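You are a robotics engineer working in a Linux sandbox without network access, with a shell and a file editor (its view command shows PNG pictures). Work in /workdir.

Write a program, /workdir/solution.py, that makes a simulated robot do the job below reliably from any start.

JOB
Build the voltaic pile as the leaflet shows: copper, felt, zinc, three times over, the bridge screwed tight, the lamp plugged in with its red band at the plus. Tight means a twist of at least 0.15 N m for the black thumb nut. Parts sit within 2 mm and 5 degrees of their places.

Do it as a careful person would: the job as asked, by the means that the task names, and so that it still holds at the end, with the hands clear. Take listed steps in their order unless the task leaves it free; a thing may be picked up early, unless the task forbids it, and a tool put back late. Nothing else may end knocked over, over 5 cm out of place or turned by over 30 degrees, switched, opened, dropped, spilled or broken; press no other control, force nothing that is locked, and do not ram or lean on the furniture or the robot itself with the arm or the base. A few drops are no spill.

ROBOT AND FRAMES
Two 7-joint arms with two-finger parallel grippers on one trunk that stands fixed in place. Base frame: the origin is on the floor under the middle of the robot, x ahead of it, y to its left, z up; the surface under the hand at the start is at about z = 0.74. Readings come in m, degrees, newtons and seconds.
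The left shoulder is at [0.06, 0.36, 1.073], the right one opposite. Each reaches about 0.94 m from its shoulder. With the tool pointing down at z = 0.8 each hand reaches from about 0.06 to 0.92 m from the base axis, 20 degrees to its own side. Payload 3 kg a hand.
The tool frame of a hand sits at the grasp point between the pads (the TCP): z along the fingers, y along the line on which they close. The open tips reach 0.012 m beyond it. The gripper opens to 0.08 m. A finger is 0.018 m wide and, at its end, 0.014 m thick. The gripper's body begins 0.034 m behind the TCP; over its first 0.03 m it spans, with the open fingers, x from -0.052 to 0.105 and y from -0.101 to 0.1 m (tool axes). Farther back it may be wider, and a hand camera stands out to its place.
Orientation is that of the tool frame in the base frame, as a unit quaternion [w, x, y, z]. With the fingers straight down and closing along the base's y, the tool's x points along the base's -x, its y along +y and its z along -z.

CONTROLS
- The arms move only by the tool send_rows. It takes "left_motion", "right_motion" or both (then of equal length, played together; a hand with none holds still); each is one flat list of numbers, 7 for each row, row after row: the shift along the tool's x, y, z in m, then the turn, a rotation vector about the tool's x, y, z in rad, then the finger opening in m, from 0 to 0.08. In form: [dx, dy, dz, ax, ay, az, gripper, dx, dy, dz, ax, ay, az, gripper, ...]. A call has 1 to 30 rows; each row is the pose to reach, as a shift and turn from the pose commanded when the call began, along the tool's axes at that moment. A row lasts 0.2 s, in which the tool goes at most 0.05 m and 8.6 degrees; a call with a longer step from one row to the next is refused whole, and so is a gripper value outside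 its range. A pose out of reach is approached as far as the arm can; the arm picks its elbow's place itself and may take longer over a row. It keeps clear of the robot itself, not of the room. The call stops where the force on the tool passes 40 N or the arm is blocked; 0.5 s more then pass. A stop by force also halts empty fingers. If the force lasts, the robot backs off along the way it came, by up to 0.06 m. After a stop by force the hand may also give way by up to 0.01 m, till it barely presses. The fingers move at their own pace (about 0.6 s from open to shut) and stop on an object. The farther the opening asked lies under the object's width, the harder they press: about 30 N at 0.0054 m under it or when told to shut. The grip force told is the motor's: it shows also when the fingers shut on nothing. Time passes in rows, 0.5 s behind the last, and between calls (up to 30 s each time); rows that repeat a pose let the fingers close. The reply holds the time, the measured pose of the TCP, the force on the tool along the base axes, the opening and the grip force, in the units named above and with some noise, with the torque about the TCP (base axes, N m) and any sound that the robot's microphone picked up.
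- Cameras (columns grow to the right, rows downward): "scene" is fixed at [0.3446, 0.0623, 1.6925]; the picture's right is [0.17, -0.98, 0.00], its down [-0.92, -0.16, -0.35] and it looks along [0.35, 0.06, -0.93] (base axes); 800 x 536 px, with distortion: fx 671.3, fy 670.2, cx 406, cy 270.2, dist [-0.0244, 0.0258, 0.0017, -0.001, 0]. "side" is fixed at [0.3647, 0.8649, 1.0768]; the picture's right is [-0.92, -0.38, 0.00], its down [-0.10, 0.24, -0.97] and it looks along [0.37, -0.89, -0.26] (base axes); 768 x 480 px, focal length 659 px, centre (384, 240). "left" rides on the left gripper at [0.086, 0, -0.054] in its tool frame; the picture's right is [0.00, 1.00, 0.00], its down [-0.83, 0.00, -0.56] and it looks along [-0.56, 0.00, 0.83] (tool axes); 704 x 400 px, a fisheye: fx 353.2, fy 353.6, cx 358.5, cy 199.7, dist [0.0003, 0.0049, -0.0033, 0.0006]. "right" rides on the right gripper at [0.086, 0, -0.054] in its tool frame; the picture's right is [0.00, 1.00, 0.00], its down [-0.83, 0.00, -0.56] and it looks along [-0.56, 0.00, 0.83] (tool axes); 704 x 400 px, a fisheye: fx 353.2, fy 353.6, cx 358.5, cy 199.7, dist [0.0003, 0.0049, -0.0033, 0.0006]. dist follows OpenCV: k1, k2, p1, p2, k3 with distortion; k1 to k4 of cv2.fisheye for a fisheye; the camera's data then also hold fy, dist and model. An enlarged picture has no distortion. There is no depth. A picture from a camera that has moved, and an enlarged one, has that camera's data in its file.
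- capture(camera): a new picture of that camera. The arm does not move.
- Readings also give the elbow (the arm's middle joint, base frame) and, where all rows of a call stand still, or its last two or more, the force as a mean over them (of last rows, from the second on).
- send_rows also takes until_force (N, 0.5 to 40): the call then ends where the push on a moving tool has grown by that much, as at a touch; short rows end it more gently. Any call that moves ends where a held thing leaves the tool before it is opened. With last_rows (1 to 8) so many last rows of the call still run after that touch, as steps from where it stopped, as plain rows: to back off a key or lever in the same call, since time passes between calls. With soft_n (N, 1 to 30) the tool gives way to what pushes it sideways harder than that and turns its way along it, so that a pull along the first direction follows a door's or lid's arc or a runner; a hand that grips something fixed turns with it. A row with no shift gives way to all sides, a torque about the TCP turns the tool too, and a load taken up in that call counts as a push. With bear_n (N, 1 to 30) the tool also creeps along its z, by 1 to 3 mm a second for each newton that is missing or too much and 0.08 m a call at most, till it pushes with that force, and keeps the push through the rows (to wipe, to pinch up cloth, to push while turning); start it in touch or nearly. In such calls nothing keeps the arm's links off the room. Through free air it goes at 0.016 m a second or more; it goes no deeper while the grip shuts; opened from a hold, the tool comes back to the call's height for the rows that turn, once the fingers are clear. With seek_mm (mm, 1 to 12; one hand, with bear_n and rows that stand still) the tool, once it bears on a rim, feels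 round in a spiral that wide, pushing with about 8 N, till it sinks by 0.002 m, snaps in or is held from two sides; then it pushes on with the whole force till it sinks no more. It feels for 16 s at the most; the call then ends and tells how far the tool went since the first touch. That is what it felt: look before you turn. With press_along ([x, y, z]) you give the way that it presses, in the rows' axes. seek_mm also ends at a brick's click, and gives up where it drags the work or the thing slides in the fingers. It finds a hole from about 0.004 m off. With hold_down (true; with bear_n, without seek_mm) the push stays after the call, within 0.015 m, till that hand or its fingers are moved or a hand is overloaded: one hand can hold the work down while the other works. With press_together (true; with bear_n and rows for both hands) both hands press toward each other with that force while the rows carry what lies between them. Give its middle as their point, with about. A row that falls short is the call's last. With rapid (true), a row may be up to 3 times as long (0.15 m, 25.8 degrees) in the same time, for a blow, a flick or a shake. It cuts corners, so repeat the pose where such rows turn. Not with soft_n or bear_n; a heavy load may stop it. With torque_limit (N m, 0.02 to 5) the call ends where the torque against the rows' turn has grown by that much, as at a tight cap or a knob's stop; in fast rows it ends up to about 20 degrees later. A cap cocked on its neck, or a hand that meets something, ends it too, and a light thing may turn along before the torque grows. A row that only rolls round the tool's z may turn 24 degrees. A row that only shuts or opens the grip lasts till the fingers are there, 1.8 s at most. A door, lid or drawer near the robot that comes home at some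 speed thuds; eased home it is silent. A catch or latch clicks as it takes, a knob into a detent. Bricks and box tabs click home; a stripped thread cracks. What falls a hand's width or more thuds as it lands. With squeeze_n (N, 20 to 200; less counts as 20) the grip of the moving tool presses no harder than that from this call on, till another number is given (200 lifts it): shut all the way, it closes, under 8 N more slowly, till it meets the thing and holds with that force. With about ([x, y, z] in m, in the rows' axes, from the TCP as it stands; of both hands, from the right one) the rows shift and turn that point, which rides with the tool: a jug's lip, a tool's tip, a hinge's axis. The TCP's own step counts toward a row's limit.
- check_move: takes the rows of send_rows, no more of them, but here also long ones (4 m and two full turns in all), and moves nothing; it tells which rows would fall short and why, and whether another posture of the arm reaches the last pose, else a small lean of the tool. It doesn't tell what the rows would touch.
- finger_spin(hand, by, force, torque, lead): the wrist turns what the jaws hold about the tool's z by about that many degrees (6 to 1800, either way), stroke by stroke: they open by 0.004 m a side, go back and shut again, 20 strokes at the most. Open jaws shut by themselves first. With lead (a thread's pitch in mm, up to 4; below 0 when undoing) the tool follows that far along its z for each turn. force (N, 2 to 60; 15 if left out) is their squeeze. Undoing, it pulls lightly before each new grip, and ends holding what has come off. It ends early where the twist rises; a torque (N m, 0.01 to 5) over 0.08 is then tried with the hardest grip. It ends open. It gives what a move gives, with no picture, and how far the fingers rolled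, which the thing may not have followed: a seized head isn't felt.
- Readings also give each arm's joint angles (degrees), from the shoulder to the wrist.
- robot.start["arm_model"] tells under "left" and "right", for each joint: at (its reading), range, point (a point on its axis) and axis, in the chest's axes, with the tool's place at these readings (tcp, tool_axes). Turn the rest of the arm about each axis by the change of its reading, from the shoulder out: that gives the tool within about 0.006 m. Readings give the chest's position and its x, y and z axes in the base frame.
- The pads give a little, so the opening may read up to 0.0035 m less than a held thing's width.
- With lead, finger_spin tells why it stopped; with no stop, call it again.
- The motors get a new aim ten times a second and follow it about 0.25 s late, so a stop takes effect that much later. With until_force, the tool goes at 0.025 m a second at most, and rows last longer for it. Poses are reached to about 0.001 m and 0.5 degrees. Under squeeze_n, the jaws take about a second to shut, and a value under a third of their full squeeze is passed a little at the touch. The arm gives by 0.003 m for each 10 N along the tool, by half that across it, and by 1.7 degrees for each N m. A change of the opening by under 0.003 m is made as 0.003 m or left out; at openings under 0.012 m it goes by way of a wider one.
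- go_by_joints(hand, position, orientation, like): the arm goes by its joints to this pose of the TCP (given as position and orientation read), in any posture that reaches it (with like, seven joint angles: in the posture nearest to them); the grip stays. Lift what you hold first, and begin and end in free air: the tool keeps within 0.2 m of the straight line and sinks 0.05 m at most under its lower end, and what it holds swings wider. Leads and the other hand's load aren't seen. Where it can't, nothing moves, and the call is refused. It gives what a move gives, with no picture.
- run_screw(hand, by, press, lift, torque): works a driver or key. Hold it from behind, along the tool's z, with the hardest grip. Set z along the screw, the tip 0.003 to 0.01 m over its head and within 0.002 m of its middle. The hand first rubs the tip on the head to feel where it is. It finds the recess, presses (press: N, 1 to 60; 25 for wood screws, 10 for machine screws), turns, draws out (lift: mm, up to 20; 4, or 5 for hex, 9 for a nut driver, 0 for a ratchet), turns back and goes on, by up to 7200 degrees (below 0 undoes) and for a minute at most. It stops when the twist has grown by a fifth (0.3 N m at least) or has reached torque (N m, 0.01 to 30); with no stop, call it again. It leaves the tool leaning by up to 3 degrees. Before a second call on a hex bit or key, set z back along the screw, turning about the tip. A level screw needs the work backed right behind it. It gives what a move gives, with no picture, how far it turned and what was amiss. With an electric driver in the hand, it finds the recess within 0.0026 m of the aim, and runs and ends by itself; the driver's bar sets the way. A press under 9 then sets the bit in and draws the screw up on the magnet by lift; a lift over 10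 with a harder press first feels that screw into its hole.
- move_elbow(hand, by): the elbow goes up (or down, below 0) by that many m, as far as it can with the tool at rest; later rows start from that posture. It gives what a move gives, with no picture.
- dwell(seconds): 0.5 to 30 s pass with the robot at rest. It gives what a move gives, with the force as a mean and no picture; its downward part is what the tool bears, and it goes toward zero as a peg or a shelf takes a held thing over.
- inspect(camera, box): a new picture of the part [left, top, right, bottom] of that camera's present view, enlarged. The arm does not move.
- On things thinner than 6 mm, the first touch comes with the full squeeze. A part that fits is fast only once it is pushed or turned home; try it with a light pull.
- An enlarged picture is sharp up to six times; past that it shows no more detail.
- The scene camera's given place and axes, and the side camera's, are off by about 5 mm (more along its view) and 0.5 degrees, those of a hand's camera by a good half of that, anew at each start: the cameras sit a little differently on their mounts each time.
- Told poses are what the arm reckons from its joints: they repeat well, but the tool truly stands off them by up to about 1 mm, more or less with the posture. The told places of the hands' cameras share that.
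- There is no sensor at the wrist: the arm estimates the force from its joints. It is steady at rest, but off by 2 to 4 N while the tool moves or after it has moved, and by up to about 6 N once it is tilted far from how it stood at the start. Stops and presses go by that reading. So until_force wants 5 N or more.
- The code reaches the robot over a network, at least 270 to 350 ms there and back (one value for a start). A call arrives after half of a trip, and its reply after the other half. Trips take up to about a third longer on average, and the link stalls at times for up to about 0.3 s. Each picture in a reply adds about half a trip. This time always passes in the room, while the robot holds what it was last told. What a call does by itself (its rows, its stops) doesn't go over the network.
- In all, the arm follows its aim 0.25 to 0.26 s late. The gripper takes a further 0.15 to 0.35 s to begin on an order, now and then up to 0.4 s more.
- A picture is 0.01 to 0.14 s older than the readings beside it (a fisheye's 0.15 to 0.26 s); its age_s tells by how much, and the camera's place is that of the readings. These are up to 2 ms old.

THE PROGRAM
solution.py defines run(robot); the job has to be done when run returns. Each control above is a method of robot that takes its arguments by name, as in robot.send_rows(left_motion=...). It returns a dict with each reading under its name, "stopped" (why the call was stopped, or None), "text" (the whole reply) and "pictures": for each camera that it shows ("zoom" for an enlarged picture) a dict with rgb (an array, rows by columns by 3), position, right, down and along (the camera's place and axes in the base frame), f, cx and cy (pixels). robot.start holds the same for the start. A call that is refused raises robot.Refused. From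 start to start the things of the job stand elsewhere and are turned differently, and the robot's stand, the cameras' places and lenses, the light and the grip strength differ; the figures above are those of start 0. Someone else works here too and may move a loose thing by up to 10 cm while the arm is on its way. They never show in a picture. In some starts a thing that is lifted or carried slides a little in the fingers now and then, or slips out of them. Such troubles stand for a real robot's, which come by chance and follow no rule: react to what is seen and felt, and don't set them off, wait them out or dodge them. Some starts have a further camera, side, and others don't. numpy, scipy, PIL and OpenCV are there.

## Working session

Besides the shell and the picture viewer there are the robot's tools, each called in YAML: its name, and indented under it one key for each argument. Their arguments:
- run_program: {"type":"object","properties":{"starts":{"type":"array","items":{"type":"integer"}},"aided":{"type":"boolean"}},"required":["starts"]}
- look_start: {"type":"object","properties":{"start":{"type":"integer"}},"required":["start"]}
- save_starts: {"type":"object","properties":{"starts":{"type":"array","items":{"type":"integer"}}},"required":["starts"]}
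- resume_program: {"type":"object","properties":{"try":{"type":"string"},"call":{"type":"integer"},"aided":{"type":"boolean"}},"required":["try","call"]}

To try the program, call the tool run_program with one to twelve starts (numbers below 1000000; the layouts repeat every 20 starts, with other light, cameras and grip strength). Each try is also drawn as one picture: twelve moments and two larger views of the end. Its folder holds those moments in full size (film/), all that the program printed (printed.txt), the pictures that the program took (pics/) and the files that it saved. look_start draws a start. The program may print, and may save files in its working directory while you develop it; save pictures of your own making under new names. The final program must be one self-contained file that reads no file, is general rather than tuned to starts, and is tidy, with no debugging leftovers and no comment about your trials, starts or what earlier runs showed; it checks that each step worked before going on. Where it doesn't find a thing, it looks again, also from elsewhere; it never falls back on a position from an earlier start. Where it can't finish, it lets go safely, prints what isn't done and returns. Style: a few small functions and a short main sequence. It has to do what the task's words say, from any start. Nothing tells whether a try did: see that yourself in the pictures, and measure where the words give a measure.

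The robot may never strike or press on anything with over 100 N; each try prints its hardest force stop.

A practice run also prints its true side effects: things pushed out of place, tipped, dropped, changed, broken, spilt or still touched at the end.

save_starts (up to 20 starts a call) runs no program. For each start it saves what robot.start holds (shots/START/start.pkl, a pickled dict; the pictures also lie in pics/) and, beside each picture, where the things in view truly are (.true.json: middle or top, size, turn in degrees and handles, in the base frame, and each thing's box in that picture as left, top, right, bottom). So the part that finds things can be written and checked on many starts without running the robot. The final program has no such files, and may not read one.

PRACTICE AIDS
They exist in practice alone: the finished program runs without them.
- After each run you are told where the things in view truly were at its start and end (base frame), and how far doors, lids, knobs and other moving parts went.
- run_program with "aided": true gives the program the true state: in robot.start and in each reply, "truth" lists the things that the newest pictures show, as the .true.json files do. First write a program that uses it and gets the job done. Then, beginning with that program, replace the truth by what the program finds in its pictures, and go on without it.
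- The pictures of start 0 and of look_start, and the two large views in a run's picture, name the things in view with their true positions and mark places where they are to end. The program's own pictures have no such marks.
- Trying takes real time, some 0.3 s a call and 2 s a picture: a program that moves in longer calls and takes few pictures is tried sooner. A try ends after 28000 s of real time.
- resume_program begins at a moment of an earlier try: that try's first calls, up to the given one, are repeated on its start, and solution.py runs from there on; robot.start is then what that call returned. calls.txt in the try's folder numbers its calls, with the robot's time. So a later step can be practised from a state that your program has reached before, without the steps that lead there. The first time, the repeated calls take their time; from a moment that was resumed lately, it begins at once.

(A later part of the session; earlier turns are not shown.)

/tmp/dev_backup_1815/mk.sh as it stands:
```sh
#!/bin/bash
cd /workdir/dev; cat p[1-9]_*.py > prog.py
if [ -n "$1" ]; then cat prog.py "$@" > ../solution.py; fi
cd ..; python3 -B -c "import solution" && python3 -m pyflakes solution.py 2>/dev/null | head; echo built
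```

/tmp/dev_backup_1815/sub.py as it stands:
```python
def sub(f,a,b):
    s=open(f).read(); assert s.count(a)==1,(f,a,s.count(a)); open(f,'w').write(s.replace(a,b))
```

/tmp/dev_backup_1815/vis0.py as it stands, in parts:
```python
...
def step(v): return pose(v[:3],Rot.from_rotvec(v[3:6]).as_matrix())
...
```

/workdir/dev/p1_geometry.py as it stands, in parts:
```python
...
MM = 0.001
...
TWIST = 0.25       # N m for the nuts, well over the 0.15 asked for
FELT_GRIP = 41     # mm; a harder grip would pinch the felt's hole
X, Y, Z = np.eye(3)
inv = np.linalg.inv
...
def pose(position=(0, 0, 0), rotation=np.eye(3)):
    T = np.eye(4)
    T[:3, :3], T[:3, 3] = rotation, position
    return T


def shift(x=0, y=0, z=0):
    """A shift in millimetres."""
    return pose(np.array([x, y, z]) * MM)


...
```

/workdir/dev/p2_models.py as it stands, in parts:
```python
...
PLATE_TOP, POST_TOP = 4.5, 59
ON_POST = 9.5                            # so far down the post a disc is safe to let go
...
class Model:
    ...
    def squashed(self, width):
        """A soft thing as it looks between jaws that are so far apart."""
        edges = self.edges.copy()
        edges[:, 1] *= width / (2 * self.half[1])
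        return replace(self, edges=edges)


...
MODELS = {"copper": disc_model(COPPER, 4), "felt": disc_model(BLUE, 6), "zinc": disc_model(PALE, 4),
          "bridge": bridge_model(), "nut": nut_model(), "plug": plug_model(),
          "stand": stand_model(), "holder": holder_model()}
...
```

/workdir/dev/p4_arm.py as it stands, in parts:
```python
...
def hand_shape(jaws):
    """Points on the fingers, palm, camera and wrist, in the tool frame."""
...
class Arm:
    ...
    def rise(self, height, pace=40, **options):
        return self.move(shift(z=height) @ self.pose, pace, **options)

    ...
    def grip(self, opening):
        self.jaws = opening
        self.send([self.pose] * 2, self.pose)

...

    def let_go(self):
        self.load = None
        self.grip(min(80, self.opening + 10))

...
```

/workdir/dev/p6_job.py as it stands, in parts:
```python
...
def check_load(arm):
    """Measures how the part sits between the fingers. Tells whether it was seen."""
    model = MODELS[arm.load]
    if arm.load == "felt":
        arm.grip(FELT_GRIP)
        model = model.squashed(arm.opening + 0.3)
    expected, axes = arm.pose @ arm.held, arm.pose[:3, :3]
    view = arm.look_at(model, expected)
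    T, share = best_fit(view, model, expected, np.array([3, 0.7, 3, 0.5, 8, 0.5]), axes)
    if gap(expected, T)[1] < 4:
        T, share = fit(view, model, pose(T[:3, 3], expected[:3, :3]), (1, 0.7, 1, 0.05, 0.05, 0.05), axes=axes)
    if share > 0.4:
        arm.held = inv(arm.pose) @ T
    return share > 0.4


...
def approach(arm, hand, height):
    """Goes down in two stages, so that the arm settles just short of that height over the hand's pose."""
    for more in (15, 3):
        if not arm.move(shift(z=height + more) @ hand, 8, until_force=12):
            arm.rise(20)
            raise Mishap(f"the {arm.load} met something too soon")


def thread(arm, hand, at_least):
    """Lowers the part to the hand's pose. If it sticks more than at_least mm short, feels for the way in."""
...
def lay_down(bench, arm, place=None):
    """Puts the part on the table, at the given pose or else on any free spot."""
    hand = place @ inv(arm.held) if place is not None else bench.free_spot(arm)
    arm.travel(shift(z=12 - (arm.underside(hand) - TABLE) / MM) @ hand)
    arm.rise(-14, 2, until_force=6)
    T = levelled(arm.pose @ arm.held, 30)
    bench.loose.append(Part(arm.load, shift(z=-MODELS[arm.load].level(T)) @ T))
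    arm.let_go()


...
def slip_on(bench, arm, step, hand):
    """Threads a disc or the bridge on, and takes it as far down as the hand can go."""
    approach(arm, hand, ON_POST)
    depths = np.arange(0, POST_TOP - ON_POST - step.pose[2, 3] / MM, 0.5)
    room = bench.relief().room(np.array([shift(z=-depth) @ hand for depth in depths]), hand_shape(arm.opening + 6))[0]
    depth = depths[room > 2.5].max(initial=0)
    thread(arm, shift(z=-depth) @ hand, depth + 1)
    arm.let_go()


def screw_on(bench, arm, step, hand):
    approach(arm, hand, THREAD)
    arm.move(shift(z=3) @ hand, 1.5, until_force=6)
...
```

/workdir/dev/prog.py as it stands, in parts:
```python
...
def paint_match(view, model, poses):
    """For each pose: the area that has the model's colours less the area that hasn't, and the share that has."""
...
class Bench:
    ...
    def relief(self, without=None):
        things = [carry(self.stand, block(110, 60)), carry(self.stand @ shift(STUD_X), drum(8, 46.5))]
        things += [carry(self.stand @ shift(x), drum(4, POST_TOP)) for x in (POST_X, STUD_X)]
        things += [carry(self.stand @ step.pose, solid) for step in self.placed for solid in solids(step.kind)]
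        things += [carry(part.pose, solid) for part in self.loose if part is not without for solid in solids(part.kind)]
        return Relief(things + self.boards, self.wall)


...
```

run_program:
  starts: [5,6,8,10]

```text
start 5: the program ran to its end; ended at 905 s after 407 calls; force stops 1, the hardest at 40 N; side effects: none; picture: runs/031_start5/film.png
truly, at the start (base frame, m): pile stand middle [0.6, -0.015, 0.78], turned -20.0 degrees; copper disc middle [0.757, 0.238, 0.759], turned -90.0 degrees; felt disc middle [0.613, 0.238, 0.76], turned -90.0 degrees; zinc disc middle [0.613, -0.222, 0.759], turned -90.0 degrees; copper disc middle [0.613, 0.162, 0.759], turned -90.0 degrees; felt disc middle [0.757, -0.222, 0.76], turned -90.0 degrees; zinc disc middle [0.685, 0.162, 0.759], turned -90.0 degrees; copper disc middle [0.685, -0.222, 0.759], turned -90.0 degrees; felt disc middle [0.757, 0.162, 0.76], turned -90.0 degrees; zinc disc middle [0.685, 0.238, 0.759], turned -90.0 degrees; brass bridge middle [0.735, -0.29, 0.759], turned 0.0 degrees; black thumb nut middle [0.787, -0.35, 0.755], turned -112.0 degrees; black thumb nut middle [0.591, -0.351, 0.755], turned -30.0 degrees; lamp plug middle [0.535, -0.247, 0.75], turned 141.0 degrees; disc board middle [0.685, 0.2, 0.75], turned -90.0 degrees; fittings board middle [0.685, -0.275, 0.753], turned -90.0 degrees
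truly, at the end (base frame, m): pile stand middle [0.6, -0.015, 0.78], turned -20.0 degrees; copper disc middle [0.757, 0.238, 0.759], turned -90.0 degrees; felt disc middle [0.542, 0.006, 0.772], turned -109.0 degrees; zinc disc middle [0.613, -0.222, 0.759], turned -90.0 degrees; copper disc middle [0.613, 0.162, 0.759], turned -90.0 degrees; felt disc middle [0.542, 0.006, 0.784], turned -44.0 degrees; zinc disc middle [0.685, 0.162, 0.759], turned -90.0 degrees; copper disc middle [0.541, 0.007, 0.767], turned -59.0 degrees; felt disc middle [0.542, 0.007, 0.778], turned -126.0 degrees; zinc disc middle [0.685, 0.238, 0.759], turned -90.0 degrees; brass bridge middle [0.735, -0.29, 0.759], turned 0.0 degrees; black thumb nut middle [0.787, -0.35, 0.755], turned -112.0 degrees; black thumb nut middle [0.591, -0.351, 0.755], turned -30.0 degrees; lamp plug middle [0.535, -0.247, 0.75], turned 141.0 degrees; orange t-shirt middle [0.639, 0.547, 0.771], its own corners (two of the hem, then the upper outer ends) [[0.671, 0.558, 0.749], [0.645, 0.565, 0.741], [0.581, 0.633, 0.741], [0.666, 0.447, 0.742]], the middle of its top edge [0.595, 0.53, 0.742], 21% lying open; fittings board middle [0.685, -0.275, 0.753], turned -90.0 degrees
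Step 2: the felt is no longer where it was.
Step 2: the felt is no longer where it was.
Step 2: the felt is no longer where it was.
Step 2: no hand can take the felt where it lies.
Step 2: the felt is no longer where it was.
Step 2: no felt is to be seen.
Giving up: the felt wouldn't go on.
Not done: felt, zinc, copper, felt, zinc, copper, felt, zinc, bridge, nut, nut, plug.

start 6: the program ran to its end; ended at 723 s after 347 calls; force stops 0; side effects: none; picture: runs/031_start6/film.png
truly, at the start (base frame, m): pile stand middle [0.62, 0.088, 0.78], turned 59.0 degrees; copper disc middle [0.742, 0.363, 0.759], turned -93.0 degrees; felt disc middle [0.598, 0.37, 0.76], turned -93.0 degrees; zinc disc middle [0.613, -0.122, 0.759], turned -90.0 degrees; copper disc middle [0.595, 0.295, 0.759], turned -93.0 degrees; felt disc middle [0.757, -0.122, 0.76], turned -90.0 degrees; zinc disc middle [0.666, 0.291, 0.759], turned -93.0 degrees; copper disc middle [0.685, -0.122, 0.759], turned -90.0 degrees; felt disc middle [0.738, 0.287, 0.76], turned -93.0 degrees; zinc disc middle [0.67, 0.367, 0.759], turned -93.0 degrees; brass bridge middle [0.735, -0.19, 0.759], turned 0.0 degrees; black thumb nut middle [0.778, -0.251, 0.755], turned 92.0 degrees; black thumb nut middle [0.675, -0.244, 0.755], turned -90.0 degrees; lamp plug middle [0.535, -0.122, 0.75], turned 163.0 degrees; disc board middle [0.668, 0.329, 0.75], turned -93.0 degrees; fittings board middle [0.685, -0.175, 0.753], turned -90.0 degrees
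truly, at the end (base frame, m): pile stand middle [0.62, 0.088, 0.78], turned 59.0 degrees; copper disc middle [0.588, 0.035, 0.767], turned -128.0 degrees; felt disc middle [0.588, 0.034, 0.772], turned -113.0 degrees; zinc disc middle [0.613, -0.122, 0.759], turned -90.0 degrees; copper disc middle [0.595, 0.295, 0.759], turned -93.0 degrees; felt disc middle [0.588, 0.036, 0.778], turned -49.0 degrees; zinc disc middle [0.666, 0.291, 0.759], turned -93.0 degrees; copper disc middle [0.685, -0.122, 0.759], turned -90.0 degrees; felt disc middle [0.588, 0.035, 0.784], turned 44.0 degrees; zinc disc middle [0.67, 0.367, 0.759], turned -93.0 degrees; brass bridge middle [0.735, -0.19, 0.759], turned 0.0 degrees; black thumb nut middle [0.778, -0.251, 0.755], turned 92.0 degrees; black thumb nut middle [0.675, -0.244, 0.755], turned -90.0 degrees; lamp plug middle [0.535, -0.122, 0.75], turned 163.0 degrees; disc board middle [0.668, 0.329, 0.75], turned -93.0 degrees; orange t-shirt middle [0.639, 0.647, 0.771], its own corners (two of the hem, then the upper outer ends) [[0.671, 0.658, 0.749], [0.645, 0.665, 0.741], [0.581, 0.733, 0.741], [0.666, 0.547, 0.742]], the middle of its top edge [0.595, 0.63, 0.742], 21% lying open
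Step 2: the felt is no longer where it was.
Step 2: no hand can take the felt where it lies.
Step 2: the felt is no longer where it was.
Step 2: the felt is no longer where it was.
Giving up: the felt wouldn't go on.
Not done: felt, zinc, copper, felt, zinc, copper, felt, zinc, bridge, nut, nut, plug.

start 8: the program ran to its end; ended at 1854 s after 813 calls; force stops 0; side effects: none; picture: runs/031_start8/film.png
truly, at the start (base frame, m): pile stand middle [0.643, 0.107, 0.78], turned -16.0 degrees; copper disc middle [0.687, 0.404, 0.759], turned -78.0 degrees; felt disc middle [0.546, 0.373, 0.76], turned -78.0 degrees; zinc disc middle [0.563, -0.072, 0.759], turned -90.0 degrees; copper disc middle [0.562, 0.299, 0.759], turned -78.0 degrees; felt disc middle [0.707, -0.072, 0.76], turned -90.0 degrees; zinc disc middle [0.632, 0.314, 0.759], turned -78.0 degrees; copper disc middle [0.635, -0.072, 0.759], turned -90.0 degrees; felt disc middle [0.703, 0.329, 0.76], turned -78.0 degrees; zinc disc middle [0.616, 0.389, 0.759], turned -78.0 degrees; brass bridge middle [0.685, -0.14, 0.759], turned 0.0 degrees; black thumb nut middle [0.683, -0.19, 0.755], turned -122.0 degrees; black thumb nut middle [0.625, -0.194, 0.755], turned -90.0 degrees; lamp plug middle [0.497, -0.091, 0.75], turned -159.0 degrees; disc board middle [0.624, 0.351, 0.75], turned -78.0 degrees; fittings board middle [0.635, -0.125, 0.753], turned -90.0 degrees
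truly, at the end (base frame, m): pile stand middle [0.643, 0.107, 0.78], turned -16.0 degrees; copper disc middle [0.687, 0.404, 0.759], turned -78.0 degrees; felt disc middle [0.583, 0.124, 0.786], turned -100.0 degrees; zinc disc middle [0.563, -0.072, 0.759], turned -90.0 degrees; copper disc middle [0.584, 0.125, 0.781], turned -102.0 degrees; felt disc middle [0.583, 0.125, 0.792], turned -60.0 degrees; zinc disc middle [0.583, 0.125, 0.777], turned -107.0 degrees; copper disc middle [0.583, 0.125, 0.767], turned -72.0 degrees; felt disc middle [0.584, 0.125, 0.772], turned -114.0 degrees; zinc disc middle [0.616, 0.389, 0.759], turned -78.0 degrees; brass bridge middle [0.685, -0.14, 0.759], turned 0.0 degrees; black thumb nut middle [0.683, -0.19, 0.755], turned -122.0 degrees; black thumb nut middle [0.625, -0.194, 0.755], turned -90.0 degrees; lamp plug middle [0.497, -0.091, 0.75], turned -159.0 degrees; disc board middle [0.624, 0.351, 0.75], turned -78.0 degrees; orange t-shirt middle [0.589, 0.697, 0.771], its own corners (two of the hem, then the upper outer ends) [[0.621, 0.708, 0.749], [0.595, 0.715, 0.741], [0.531, 0.783, 0.741], [0.616, 0.597, 0.742]], the middle of its top edge [0.545, 0.68, 0.742], 21% lying open
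Step 5: the felt is no longer where it was.
Step 5: no felt is to be seen.
Step 5: no felt is to be seen.
Step 5: no felt is to be seen.
Step 5: no felt is to be seen.
Step 5: no felt is to be seen.
Step 5: no felt is to be seen.
Step 5: no felt is to be seen.
Giving up: the felt wouldn't go on.
Not done: felt, zinc, copper, felt, zinc, bridge, nut, nut, plug.

start 10: the program ran to its end; ended at 1067 s after 491 calls; force stops 1, the hardest at 40 N; side effects: none; picture: runs/031_start10/film.png
truly, at the start (base frame, m): pile stand middle [0.688, 0.154, 0.78], turned 138.0 degrees; copper disc middle [0.813, 0.442, 0.759], turned -96.0 degrees; felt disc middle [0.67, 0.458, 0.76], turned -96.0 degrees; zinc disc middle [0.663, -0.022, 0.759], turned -90.0 degrees; copper disc middle [0.661, 0.382, 0.759], turned -96.0 degrees; felt disc middle [0.807, -0.022, 0.76], turned -90.0 degrees; zinc disc middle [0.733, 0.375, 0.759], turned -96.0 degrees; copper disc middle [0.735, -0.022, 0.759], turned -90.0 degrees; felt disc middle [0.805, 0.367, 0.76], turned -96.0 degrees; zinc disc middle [0.741, 0.45, 0.759], turned -96.0 degrees; brass bridge middle [0.785, -0.09, 0.759], turned 0.0 degrees; black thumb nut middle [0.772, -0.151, 0.755], turned 29.0 degrees; black thumb nut middle [0.831, -0.139, 0.755], turned 109.0 degrees; lamp plug middle [0.612, -0.097, 0.755], turned 180.0 degrees; disc board middle [0.737, 0.412, 0.75], turned -96.0 degrees; fittings board middle [0.735, -0.075, 0.753], turned -90.0 degrees
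truly, at the end (base frame, m): pile stand middle [0.688, 0.154, 0.78], turned 138.0 degrees; copper disc middle [0.735, 0.113, 0.767], turned -134.0 degrees; felt disc middle [0.734, 0.113, 0.778], turned -135.0 degrees; zinc disc middle [0.663, -0.022, 0.759], turned -90.0 degrees; copper disc middle [0.661, 0.382, 0.759], turned -96.0 degrees; felt disc middle [0.734, 0.113, 0.784], turned -34.0 degrees; zinc disc middle [0.733, 0.375, 0.759], turned -96.0 degrees; copper disc middle [0.735, -0.022, 0.759], turned -90.0 degrees; felt disc middle [0.734, 0.113, 0.772], turned -118.0 degrees; zinc disc middle [0.741, 0.45, 0.759], turned -96.0 degrees; brass bridge middle [0.785, -0.09, 0.759], turned 0.0 degrees; black thumb nut middle [0.772, -0.151, 0.755], turned 29.0 degrees; black thumb nut middle [0.831, -0.139, 0.755], turned 109.0 degrees; lamp plug middle [0.612, -0.097, 0.755], turned 180.0 degrees; disc board middle [0.737, 0.412, 0.75], turned -96.0 degrees
Step 2: the felt is no longer where it was.
Step 2: the felt is no longer where it was.
Step 2: no felt is to be seen.
Step 2: no felt is to be seen.
Step 2: no felt is to be seen.
Step 2: no felt is to be seen.
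Giving up: the felt wouldn't go on.
Not done: felt, zinc, copper, felt, zinc, copper, felt, zinc, bridge, nut, nut, plug.
```

```bash
cd /workdir; awk '/==== step 2/{f=1} f' runs/031_start6/log.txt | cut -c1-200 | head -70; grep "fit scan\|fit <listcomp>\|fit check_holder" runs/031_start6/log.txt | head -30 | cut -c1-150
```

```text
[93 181s] ==== step 2 felt
[94 184s] L travel<pick_up [588.7  34.8 852.5] F [1.6, 0.2, -1.5] o 52.7 0.0     E246
[95 187s] L travel<pick_up [597.1 370.6 852.9] F [0.7, 0.8, -1.1] o 52.7 0.1     E350
[96 189s] L travel<pick_up [597.7 370.7 827.8] F [2.5, 2.2, -0.4] o 52.7 0.1     E350
[97 189s]   fit pick_up felt [598.4 370.7 756.5] y-4.7 t0.0 q0.94 p0.99 d [ 0.2 -0.1 -0.   0.   0.   0. ]
[98 192s] L close_on<pick_up [598.3 371.1 792.5] F [1.9, 0.1, 0.9] o 52.7 0.0 {'until_force': 15}    E345
[99 195s] L close_on<pick_up [598.4 370.9 767.3] F [0.6, 0.6, 2.4] o 52.7 0.0 {'until_force': 8}    E345
[100 197s] L grip<close_on [598.4 370.9 767.3] F [0.6, 0.8, 2.4] o 36.4 31.7     E345
[101 200s] L close_on<pick_up [598.5 371.2 786.8] F [0.8, 1.1, -0.9] o 36.4 31.0     E346
[101 200s] STOP felt seat [588.1  35.4 820.1] y-75.9 t179.9
[102 202s] L travel<hover [598.3 370.4 853. ] F [1.2, 1.2, -0.6] o 36.4 31.7     E349
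[103 206s] L travel<hover [588.8  35.1 868. ] F [2.9, 2.0, 1.5] o 36.4 31.7     E250
[104 208s] L grip<check_load [588.8  35.2 868.1] F [2.9, 2.0, 1.7] o 41.2 0.0     E250
[105 208s]   fit check_load felt [590.7  26.9 861.6] y-75.5 t5.2 q0.40 p0.00 d [ 1.8 -8.2  4.3 -4.7 -2.   0.2]
[106 212s] L travel<lay_down [410.3 200.5 853.4] F [1.9, 1.1, -0.3] o 41.2 0.0     E326
[107 214s] L travel<lay_down [409.9 200.2 764.8] F [0.3, 0.9, 1.5] o 41.2 0.0     E280
[108 217s] L lay_down<advance [410.5 200.3 752.5] F [1.6, 1.2, 3.0] o 41.2 0.0 {'until_force': 6} stopped in row 9 (left hand): the force on the tool changed by as much as was asked; the commanded pos
[109 218s] L grip<let_go [410.6 200.3 752.5] F [1.6, 1.1, 2.4] o 51.3 0.0     E275
[110 221s] L travel<pick_up [410.7 200.3 852. ] F [0.8, -0.8, -1.0] o 51.3 0.1     E325
[111 224s] L travel<pick_up [738.  287.7 852.4] F [0.9, -0.2, 0.1] o 51.3 0.0     E324
[112 226s] L travel<pick_up [738.7 287.1 828.3] F [1.7, 0.4, 0.2] o 51.3 0.0     E320
[113 226s]   fit pick_up felt [738.4 287.  756.5] y1.9 t0.0 q0.93 p0.98 d [-0.1 -0.4  0.  -0.   0.  -0. ]
[114 229s] L close_on<pick_up [738.8 286.9 793. ] F [0.7, 1.5, 0.7] o 51.3 0.1 {'until_force': 15}    E319
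[115 232s] L close_on<pick_up [738.1 287.4 767.3] F [1.9, 0.7, 0.9] o 51.3 0.0 {'until_force': 8}    E318
[116 234s] L grip<close_on [738.1 287.3 767.2] F [1.9, 0.5, 1.1] o 36.2 31.6     E318
[117 237s] L close_on<pick_up [738.5 287.2 787. ] F [0.8, 1.4, -1.0] o 36.2 31.4     E319
[117 237s] STOP felt seat [588.   35.6 819.9] y-75.9 t179.9
[118 239s] L travel<hover [738.1 287.  852.5] F [1.5, 0.5, 0.5] o 36.2 31.3     E323
[119 243s] L travel<hover [586.8  36.4 868.5] F [2.3, 1.4, 0.3] o 36.2 31.7     E251
[120 245s] L grip<check_load [586.8  36.4 868.5] F [2.3, 1.4, 0.3] o 41.2 0.0     E251
[121 245s]   fit check_load felt [589.1  29.3 862.8] y-75.9 t3.9 q0.37 p0.00 d [ 2.1 -6.8  4.9 -3.5 -1.3  0.1]
[121 245s]   fit check_load felt [589.   27.4 861.9] y-76.0 t0.2 q0.35 p0.00 d [-0.1 -1.9 -0.9  0.  -0.   0. ]
[122 249s] L travel<lay_down [410.3 199.9 853.1] F [2.5, 0.1, -0.5] o 41.2 0.1     E326
[123 251s] L travel<lay_down [409.6 199.9 764.2] F [2.4, 1.4, 0.8] o 41.2 0.0     E279
[124 254s] L lay_down<advance [410.3 199.9 752.4] F [2.0, 1.0, 2.1] o 41.0 0.0 {'until_force': 6} stopped in row 9 (left hand): the force on the tool changed by as much as was asked; the commanded pos
[125 255s] L grip<let_go [410.3 199.9 752.4] F [2.1, 0.5, 1.4] o 51.1 0.2     E275
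[126 258s] L travel<park [410.1 199.9 852. ] F [1.7, 0.2, -1.6] o 51.1 0.1     E325
[127 260s] L travel<park [ 380.1  439.7 1000.8] F [1.8, 0.6, 0.4] o 51.1 0.0     E408
[128 264s] R travel<pick_up [ 757.7 -121.9  850.2] F [1.0, 0.3, 0.8] o 52.0 0.2     E-260
[129 266s] R travel<pick_up [ 758.5 -121.5  826.5] F [-1.8, -0.5, 0.7] o 52.0 0.1     E-259
[130 266s]   fit pick_up felt [ 758.6 -121.1  756.5] y-1.6 t0.0 q0.98 p0.99 d [ 0.4  0.3  0.  -0.   0.  -0. ]
[131 270s] R close_on<pick_up [ 758.5 -121.2  790.8] F [0.7, -0.9, 0.9] o 52.0 0.0 {'until_force': 15}    E-256
[132 272s] R close_on<pick_up [ 758.8 -121.2  766. ] F [-0.1, -1.2, 0.3] o 52.0 0.1 {'until_force': 8}    E-255
[133 274s] R grip<close_on [ 758.9 -121.2  766.1] F [0.0, -1.2, 0.3] o 36.7 27.3     E-255
[134 277s] R close_on<pick_up [ 758.7 -121.2  785.6] F [-0.6, -0.1, 0.7] o 36.7 27.4     E-256
[134 277s] STOP felt seat [588.1  35.5 820.6] y89.1 t179.9
[135 279s] R travel<hover [ 758.5 -121.1  851.1] F [-1.1, -1.9, -0.4] o 36.7 27.9     E-262
[136 283s] R travel<hover [588.2  36.  867.1] F [1.2, -0.6, 0.6] o 36.7 27.8     E-229
[137 284s] R grip<check_load [588.2  35.9 867. ] F [1.2, -0.6, 0.7] o 40.9 0.0     E-229
[138 284s]   fit check_load felt [589.4  46.6 860.9] y89.2 t5.6 q0.47 p0.00 d [ 1.2 10.9  3.5  5.7  0.5  0.2]
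[139 284s]   fit check_stand stand [621.3  88.7 760.2] y59.2 t0.0 q0.78 p0.70 d [ 1.3  0.2  0.2  0.  -0.   0.1]
[139 284s] STOP felt seat [585.7  26.2 818. ] y74.0 t174.2
[140 288s] R travel<hover [586.6  26.4 865.8] F [-0.9, -0.6, 0.1] o 40.9 0.3     E-217
[141 289s] R grip<check_load [586.6  26.4 865.9] F [-0.8, -0.5, 0.0] o 40.9 0.0     E-217
[142 289s]   fit check_load felt [590.6  35.  866.7] y74.0 t6.5 q0.45 p0.01 d [ 0.2 -0.6  7.9 -6.1  2.3  0. ]
[143 289s]   fit check_stand stand [621.4  88.5 759.9] y59.1 t0.0 q0.78 p0.69 d [ 0.1 -0.2 -0.1  0.  -0.  -0. ]
[143 289s] STOP felt seat [585.6  26.6 809.1] y73.9 t178.8
[144 292s] R travel<hover [585.5  26.6 856.9] F [-1.1, -0.3, 0.0] o 40.9 0.0     E-227
[145 293s] R grip<check_load [585.5  26.6 856.9] F [-1.1, -0.3, 0.0] o 40.9 0.1     E-227
[146 293s]   fit check_load felt [587.9  35.4 860.1] y73.4 t6.5 q0.53 p0.00 d [-1.6  0.2  1.4 -6.2  2.1 -0.6]
[147 293s]   fit check_stand stand [621.2  88.7 760.1] y59.2 t0.0 q0.78 p0.68 d [-0.2  0.1  0.1  0.  -0.   0. ]
[147 293s] STOP felt seat [587.2  26.8 806.7] y74.4 t172.6
[148 296s] R travel<hover [587.3  26.7 853.7] F [0.2, -0.6, 0.4] o 40.9 0.0     E-238
[149 298s] R grip<check_load [587.3  26.8 853.7] F [0.2, -0.6, 0.4] o 40.9 0.1     E-238
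[150 298s]   fit check_load felt [588.3  33.1 857. ] y74.8 t6.1 q0.63 p0.00 d [-1.2 -2.3 -1.  -5.5  2.5  0.4]
[151 298s]   fit check_stand stand [621.3  88.9 760. ] y59.2 t0.0 q0.78 p0.69 d [ 0.1  0.2  0.   0.  -0.   0. ]
[152 303s] R travel<lay_down [ 469.1 -299.5  851.4] F [-0.5, 0.2, 1.1] o 40.9 0.0     E-340
[153 305s] R travel<lay_down [ 470.2 -300.9  762.6] F [-0.8, -0.2, 0.1] o 40.9 0.0     E-311
[154 308s] R lay_down<advance [ 470.8 -300.7  752.5] F [-0.9, -1.1, 1.3] o 40.9 0.6 {'until_force': 6} stopped in row 9 (right hand): the force on the tool changed by as much as was asked; the command
[155 309s] R grip<let_go [ 470.8 -300.7  752.5] F [-0.4, -1.0, 0.2] o 50.8 0.1     E-310
[38 66s]   fit scan bridge [ 736.4 -189.4  756.5] y-0.2 t0.0 q0.92 p1.00 d [ 0.1  0.1 -0.  -0.  -0.   0. ]
[39 66s]   fit scan nut [ 779.2 -250.4  748. ] y-0.9 t0.0 q0.70 p0.81 d [ 0. -0.  0. -0. -0. -0.]
[40 66s]   fit scan nut [ 676.3 -243.1  748. ] y-8.0 t0.0 q0.76 p0.82 d [ 1.6 -2.3  2.9 -5.6 -4.9  0.1]
[45 76s]   fit scan copper [ 686.3 -120.7  752.5] y-5.6 t1.4 q0.82 p1.00 d [ 0.1  0.1  0.9  1.2 -1.1 -0. ]
[46 76s]   fit scan felt [ 758.2 -121.5  756.5] y-1.6 t0.0 q0.90 p1.00 d [ 0.1  0.1  0.   0.  -0.   0. ]
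[47 76s]   fit scan zinc [ 614.3 -121.3  756.5] y1.5 t0.0 q0.63 p0.92 d [-0.1  0.1  0.  -0.   0.   0. ]
[48 76s]   fit scan nut [854.7 -77.1 748. ] y-12.9 t0.0 q0.00 p0.75 d [0. 0. 0. 0. 0. 0.]
[51 82s]   fit scan plug [ 545.6 -125.   750.4] y-17.6 t90.0 q0.94 p0.98 d [ 0.  -0.1 -0.   0.   0.  -0.2]
[56 94s]   fit scan plug [577.2  78.8 758. ] y-122.6 t90.0 q0.00 p0.88 d [0. 0. 0. 0. 0. 0.]
[60 114s]   fit scan copper [742.8 363.4 756.5] y-12.3 t0.0 q0.90 p1.00 d [ 0.1  0.1  0.   0.  -0.   0.4]
[61 114s]   fit scan felt [738.5 287.5 756.5] y1.9 t0.0 q0.91 p0.99 d [ 0. -0.  0.  0.  0. -0.]
[62 114s]   fit scan zinc [666.7 291.5 756.5] y-3.7 t0.0 q0.78 p1.00 d [ 0.4 -1.2  4.5 -0.9 -0.5  0. ]
[65 122s]   fit scan copper [594.6 295.  756.5] y-16.4 t0.0 q0.85 p1.00 d [ 0.1  0.1 -0.  -0.   0.   0.4]
[68 128s]   fit scan felt [596.7 370.9 756.5] y-6.0 t0.0 q0.29 p0.43 d [-1.5 -0.5  0.  -0.  -0.  -0. ]
[69 128s]   fit scan zinc [669.4 366.8 751.4] y4.1 t2.2 q0.81 p1.00 d [-0.3 -0.1 -1.1 -1.2  1.1  0. ]
[72 133s]   fit scan felt [598.2 370.8 756.5] y-4.7 t0.0 q0.94 p0.99 d [ 0.  0.  0.  0. -0. -0.]
[75 140s]   fit check_holder holder [ 618.  -194.3  764.9] y89.7 t0.0 q0.99 p0.00 d [ 0.6 -0.8 -0.6 -0.   0.  -0.1]
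[178 355s]   fit scan felt [538.   57.2 756.6] y-14.8 t0.0 q0.84 p1.00 d [-0.1  0.1  0.   0.   0.  -0.1]
[206 414s]   fit scan zinc [ 865.7 -142.7  756.5] y-1.1 t0.0 q0.00 p0.76 d [0. 0. 0. 0. 0. 0.]
[213 427s]   fit scan nut [662.4  57.8 760. ] y4.9 t0.0 q0.27 p0.91 d [ 0.2 -0.4  0.   0.  -0.  -0. ]
[225 456s]   fit scan zinc [879.7  97.  748. ] y-5.4 t0.0 q0.00 p1.00 d [0. 0. 0. 0. 0. 0.]
[226 456s]   fit scan zinc [882.7 222.9 756.5] y-3.1 t0.0 q0.00 p0.97 d [0. 0. 0. 0. 0. 0.]
[227 456s]   fit scan plug [890.  219.9 758. ] y-9.2 t90.0 q0.00 p0.82 d [0. 0. 0. 0. 0. 0.]
[230 467s]   fit scan zinc [264.6 355.2 756.5] y-1.6 t0.0 q0.00 p0.96 d [0. 0. 0. 0. 0. 0.]
[235 475s]   fit scan zinc [882.5 237.1 756.5] y-2.9 t0.0 q0.00 p0.98 d [0. 0. 0. 0. 0. 0.]
[240 483s]   fit scan copper [706.7 589.  748. ] y-0.3 t0.0 q0.00 p0.92 d [0. 0. 0. 0. 0. 0.]
[246 496s]   fit scan felt [537.8  56.7 760. ] y0.3 t0.0 q0.93 p1.00 d [-0.2 -0.3  3.4 -0.   0.  -0.3]
[283 580s]   fit scan felt [629.7  50.7 760. ] y-1.2 t0.0 q0.77 p1.00 d [-1.6 -0.3  3.4 -0.   0.   0.1]
[284 580s]   fit scan nut [664.4  72.3 748. ] y7.0 t0.0 q0.29 p0.99 d [ 0.2  0.2  0.  -0.   0.  -0. ]
[325 669s]   fit scan felt [632.   17.6 760. ] y-1.8 t0.0 q0.82 p0.99 d [ 0.1  0.1 -0.   0.   0.   0.1]
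```

```bash
cd /workdir; for s in 5 10; do grep -B4 -A3 "passed 40\|force on the tool pass\|blocked\|over the limit\|40 N" runs/031_start$s/log.txt | cut -c1-260 | head -20; echo; done; grep -h "stopped" runs/031_start{5,10}/log.txt | grep -v "as much as was asked" | cut -c1-260 | head; grep -h "fit check_load" runs/0{27,29}*/log.txt | awk '{for(i=1;i<=NF;i++) if($i~/^q/){q=substr($i,2);p=substr($(i+1),2)}; print $5,q,p}' | sort -k1,1 -k3,3n | awk '{a[$1]=a[$1]" "$2"/"$3; n[$1]++} END{for(k in a) print k,n[k],substr(a[k],1,100)}'
```

```text
[121 248s]   fit check_load felt [542.4  15.  860.7] y85.2 t2.9 q0.22 p0.00 d [ 1.2  9.3  2.3 -2.6  1.4  0.1]
[121 248s]   fit check_load felt [542.2  14.2 861.5] y85.1 t0.1 q0.15 p0.00 d [-0.2 -0.7  0.8 -0.   0.   0. ]
[122 252s] R travel<lay_down [ 410.6 -199.8  851. ] F [-0.9, 1.9, 1.2] o 40.6 0.1     E-325
[123 255s] R travel<lay_down [ 410.5 -200.3  762.9] F [-0.7, 0.5, 2.6] o 40.6 0.1     E-304
[124 257s] R lay_down<advance [ 410.1 -200.1  752.3] F [-1.2, 1.0, 1.4] o 40.6 0.1 {'until_force': 6} stopped in row 9 (right hand): the force on the tool passed its limit at 40 N (the readings are from after the   E-298
[125 259s] R grip<let_go [ 410.1 -200.1  752.4] F [-1.9, 0.8, 1.9] o 50.4 0.1     E-298
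[126 261s] R travel<park [ 409.7 -200.2  850.7] F [0.4, 2.4, 0.3] o 50.4 0.0     E-326
[127 264s] R travel<park [ 380.  -380.1  999. ] F [-0.4, 5.0, 0.0] o 50.4 0.0     E-354

[111 224s] L grip<check_load [727.9 122.7 863. ] F [0.2, -1.2, 1.3] o 41.4 0.0     E261
[112 224s]   fit check_load felt [731.2 117.4 858.3] y-57.5 t9.1 q0.38 p0.16 d [-3.   5.  -0.1  8.1  3.8 -0.7]
[113 228s] L travel<lay_down [470.2 200.7 853.3] F [-1.1, -0.9, 1.7] o 41.4 0.1     E314
[114 231s] L travel<lay_down [470.3 200.1 764.4] F [-0.4, -1.1, 1.5] o 41.4 0.1     E281
[115 233s] L lay_down<advance [470.1 199.8 752.3] F [-0.5, -1.3, 2.2] o 41.4 0.1 {'until_force': 6} stopped in row 9 (left hand): the force on the tool passed its limit at 40 N (the readings are from after the    E277
[116 235s] L grip<let_go [470.2 199.8 752.3] F [-0.6, -1.2, 2.3] o 51.3 0.0     E277
[117 237s] L travel<pick_up [469.9 200.1 852.2] F [0.2, -0.4, 1.5] o 51.3 0.0     E313
[118 240s] L travel<pick_up [670.  457.4 852.4] F [-1.2, -1.6, 0.7] o 51.3 0.2     E375

[124 257s] R lay_down<advance [ 410.1 -200.1  752.3] F [-1.2, 1.0, 1.4] o 40.6 0.1 {'until_force': 6} stopped in row 9 (right hand): the force on the tool passed its limit at 40 N (the readings are from after the   E-298
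[115 233s] L lay_down<advance [470.1 199.8 752.3] F [-0.5, -1.3, 2.2] o 41.4 0.1 {'until_force': 6} stopped in row 9 (left hand): the force on the tool passed its limit at 40 N (the readings are from after the    E277
zinc 42  0.95/0.54 0.91/0.55 0.96/0.69 0.87/0.70 0.89/0.70 0.90/0.70 0.91/0.95 0.93/0.95 0.90/0.96 0.91/0.96
nut 32  0.87/0.76 0.87/0.76 0.98/0.77 0.98/0.77 0.88/0.78 0.89/0.78 0.87/0.81 0.87/0.82 0.90/0.82 0.91/0.82
felt 44  0.47/0.95 0.73/0.95 0.75/0.95 0.49/0.96 0.52/0.96 0.65/0.96 0.93/0.96 0.93/0.96 0.94/0.96 0.94/0.96
copper 44  0.91/0.72 0.94/0.72 0.91/0.76 0.97/0.76 0.94/0.80 0.94/0.80 0.96/0.81 0.96/0.81 0.95/0.86 0.96/0.86
bridge 16  0.75/0.95 0.92/0.95 0.83/0.98 0.89/0.98 0.87/0.99 0.88/0.99 0.90/0.99 0.90/0.99 0.90/0.99 0.90/0.99
plug 38  0.72/0.76 0.80/0.77 0.90/0.88 0.91/0.89 0.86/0.90 0.86/0.90 0.73/0.91 0.74/0.91 0.74/0.91 0.74/0.91
```

```bash
cd /workdir/dev; python3 - <<'E'
from sub import sub
sub('p6_job.py','''    model = MODELS[arm.load]
    if arm.load == "felt":
        arm.grip(FELT_GRIP)
        model = model.squashed(arm.opening + 0.3)
''','''    model = MODELS[arm.load].squashed(arm.opening + 0.3) if arm.load == "felt" else MODELS[arm.load]
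''')
sub('p6_job.py','''    if share > 0.4:
        arm.held = inv(arm.pose) @ T
    return share > 0.4
''','''    seen = min(share, paint_match(view, model, T)[1]) > 0.35
    arm.held = inv(arm.pose) @ T if seen else arm.held
    return seen
''')
sub('p6_job.py','''    approach(arm, hand, ON_POST)
    depths = np.arange(0, POST_TOP - ON_POST - step.pose[2, 3] / MM, 0.5)
    room = bench.relief().room(np.array([shift(z=-depth) @ hand for depth in depths]), hand_shape(arm.opening + 6))[0]
    depth = depths[room > 2.5].max(initial=0)
    thread(arm, shift(z=-depth) @ hand, depth + 1)
    arm.let_go()
''','''    approach(arm, hand, ON_POST)
    if step.kind == "felt":     # the grip pinches its hole, so it slides down by itself
        thread(arm, hand, 4)
    else:
        depths = np.arange(0, POST_TOP - ON_POST - step.pose[2, 3] / MM, 0.5)
        room = bench.relief().room(np.array([shift(z=-depth) @ hand for depth in depths]), hand_shape(arm.opening + 6))[0]
        depth = depths[room > 2.5].max(initial=0)
        thread(arm, shift(z=-depth) @ hand, depth + 1)
    arm.let_go()
''')
sub('p6_job.py',"arm.rise(-14, 2, until_force=6)","arm.rise(-13, 1, until_force=6)")
sub('p1_geometry.py',"FELT_GRIP = 41     # mm; a harder grip would pinch the felt's hole\n","")
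sub('p4_arm.py',"self.grip(min(80, self.opening + 10))","self.grip(opening)")
sub('p4_arm.py','''    def let_go(self):
        self.load = None
''','''    def let_go(self):
        opening, self.load = min(80, self.opening + (16 if self.load == "felt" else 10)), None
''')
E
./mk.sh dbg.py; grep -n "def let_go" -A4 p4_arm.py
```

```text
built
145:    def let_go(self):
146-        opening, self.load = min(80, self.opening + (16 if self.load == "felt" else 10)), None
147-        self.grip(opening)
148-
149-    def park(self):
```

run_program:
  starts: [5,6]

```text
start 5: the program ran to its end; ended at 1439 s after 431 calls; force stops 1, the hardest at 40 N; side effects: none; picture: runs/032_start5/film.png
truly, at the start (base frame, m): pile stand middle [0.6, -0.015, 0.78], turned -20.0 degrees; copper disc middle [0.757, 0.238, 0.759], turned -90.0 degrees; felt disc middle [0.613, 0.238, 0.76], turned -90.0 degrees; zinc disc middle [0.613, -0.222, 0.759], turned -90.0 degrees; copper disc middle [0.613, 0.162, 0.759], turned -90.0 degrees; felt disc middle [0.757, -0.222, 0.76], turned -90.0 degrees; zinc disc middle [0.685, 0.162, 0.759], turned -90.0 degrees; copper disc middle [0.685, -0.222, 0.759], turned -90.0 degrees; felt disc middle [0.757, 0.162, 0.76], turned -90.0 degrees; zinc disc middle [0.685, 0.238, 0.759], turned -90.0 degrees; brass bridge middle [0.735, -0.29, 0.759], turned 0.0 degrees; black thumb nut middle [0.787, -0.35, 0.755], turned -112.0 degrees; black thumb nut middle [0.591, -0.351, 0.755], turned -30.0 degrees; lamp plug middle [0.535, -0.247, 0.75], turned 141.0 degrees; disc board middle [0.685, 0.2, 0.75], turned -90.0 degrees; fittings board middle [0.685, -0.275, 0.753], turned -90.0 degrees
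truly, at the end (base frame, m): pile stand middle [0.598, -0.014, 0.78], turned -21.0 degrees; copper disc middle [0.54, 0.008, 0.795], turned -126.0 degrees; felt disc middle [0.54, 0.008, 0.772], turned -120.0 degrees; zinc disc middle [0.54, 0.009, 0.791], turned -76.0 degrees; copper disc middle [0.541, 0.008, 0.781], turned -101.0 degrees; felt disc middle [0.54, 0.008, 0.799], turned -32.0 degrees; zinc disc middle [0.54, 0.008, 0.777], turned -109.0 degrees; copper disc middle [0.54, 0.008, 0.767], turned -63.0 degrees; felt disc middle [0.54, 0.008, 0.786], turned -125.0 degrees; zinc disc middle [0.54, 0.009, 0.804], turned -118.0 degrees; brass bridge middle [0.574, -0.005, 0.809], turned 159.0 degrees; black thumb nut middle [0.609, -0.018, 0.818], turned 74.0 degrees; black thumb nut middle [0.54, 0.008, 0.818], turned 53.0 degrees; lamp plug middle [0.671, -0.042, 0.771], turned -21.0 degrees; orange t-shirt middle [0.639, 0.547, 0.771], its own corners (two of the hem, then the upper outer ends) [[0.671, 0.558, 0.749], [0.645, 0.565, 0.741], [0.581, 0.633, 0.741], [0.666, 0.447, 0.742]], the middle of its top edge [0.595, 0.53, 0.742], 21% lying open; fittings board middle [0.685, -0.275, 0.753], turned -90.0 degrees
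Step 5: the part slipped out of the fingers.
The pile is built.

start 6: the program ran to its end; ended at 1104 s after 370 calls; force stops 0; side effects: none; picture: runs/032_start6/film.png
truly, at the start (base frame, m): pile stand middle [0.62, 0.088, 0.78], turned 59.0 degrees; copper disc middle [0.742, 0.363, 0.759], turned -93.0 degrees; felt disc middle [0.598, 0.37, 0.76], turned -93.0 degrees; zinc disc middle [0.613, -0.122, 0.759], turned -90.0 degrees; copper disc middle [0.595, 0.295, 0.759], turned -93.0 degrees; felt disc middle [0.757, -0.122, 0.76], turned -90.0 degrees; zinc disc middle [0.666, 0.291, 0.759], turned -93.0 degrees; copper disc middle [0.685, -0.122, 0.759], turned -90.0 degrees; felt disc middle [0.738, 0.287, 0.76], turned -93.0 degrees; zinc disc middle [0.67, 0.367, 0.759], turned -93.0 degrees; brass bridge middle [0.735, -0.19, 0.759], turned 0.0 degrees; black thumb nut middle [0.778, -0.251, 0.755], turned 92.0 degrees; black thumb nut middle [0.675, -0.244, 0.755], turned -90.0 degrees; lamp plug middle [0.535, -0.122, 0.75], turned 163.0 degrees; disc board middle [0.668, 0.329, 0.75], turned -93.0 degrees; fittings board middle [0.685, -0.175, 0.753], turned -90.0 degrees
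truly, at the end (base frame, m): pile stand middle [0.62, 0.088, 0.78], turned 59.0 degrees; copper disc middle [0.588, 0.034, 0.767], turned -119.0 degrees; felt disc middle [0.587, 0.035, 0.772], turned -127.0 degrees; zinc disc middle [0.588, 0.035, 0.777], turned -79.0 degrees; copper disc middle [0.588, 0.035, 0.781], turned -124.0 degrees; felt disc middle [0.588, 0.035, 0.8], turned -31.0 degrees; zinc disc middle [0.588, 0.035, 0.791], turned -122.0 degrees; copper disc middle [0.588, 0.034, 0.795], turned -65.0 degrees; felt disc middle [0.588, 0.035, 0.786], turned -123.0 degrees; zinc disc middle [0.588, 0.035, 0.804], turned -130.0 degrees; brass bridge middle [0.606, 0.066, 0.809], turned 59.0 degrees; black thumb nut middle [0.626, 0.098, 0.818], turned -73.0 degrees; black thumb nut middle [0.588, 0.035, 0.818], turned -1.0 degrees; lamp plug middle [0.66, 0.155, 0.771], turned 59.0 degrees; disc board middle [0.668, 0.329, 0.75], turned -93.0 degrees; orange t-shirt middle [0.639, 0.647, 0.771], its own corners (two of the hem, then the upper outer ends) [[0.671, 0.658, 0.749], [0.645, 0.665, 0.741], [0.581, 0.733, 0.741], [0.666, 0.547, 0.742]], the middle of its top edge [0.595, 0.63, 0.742], 21% lying open
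Step 8: the felt caught on the way in.
The pile is built.
```

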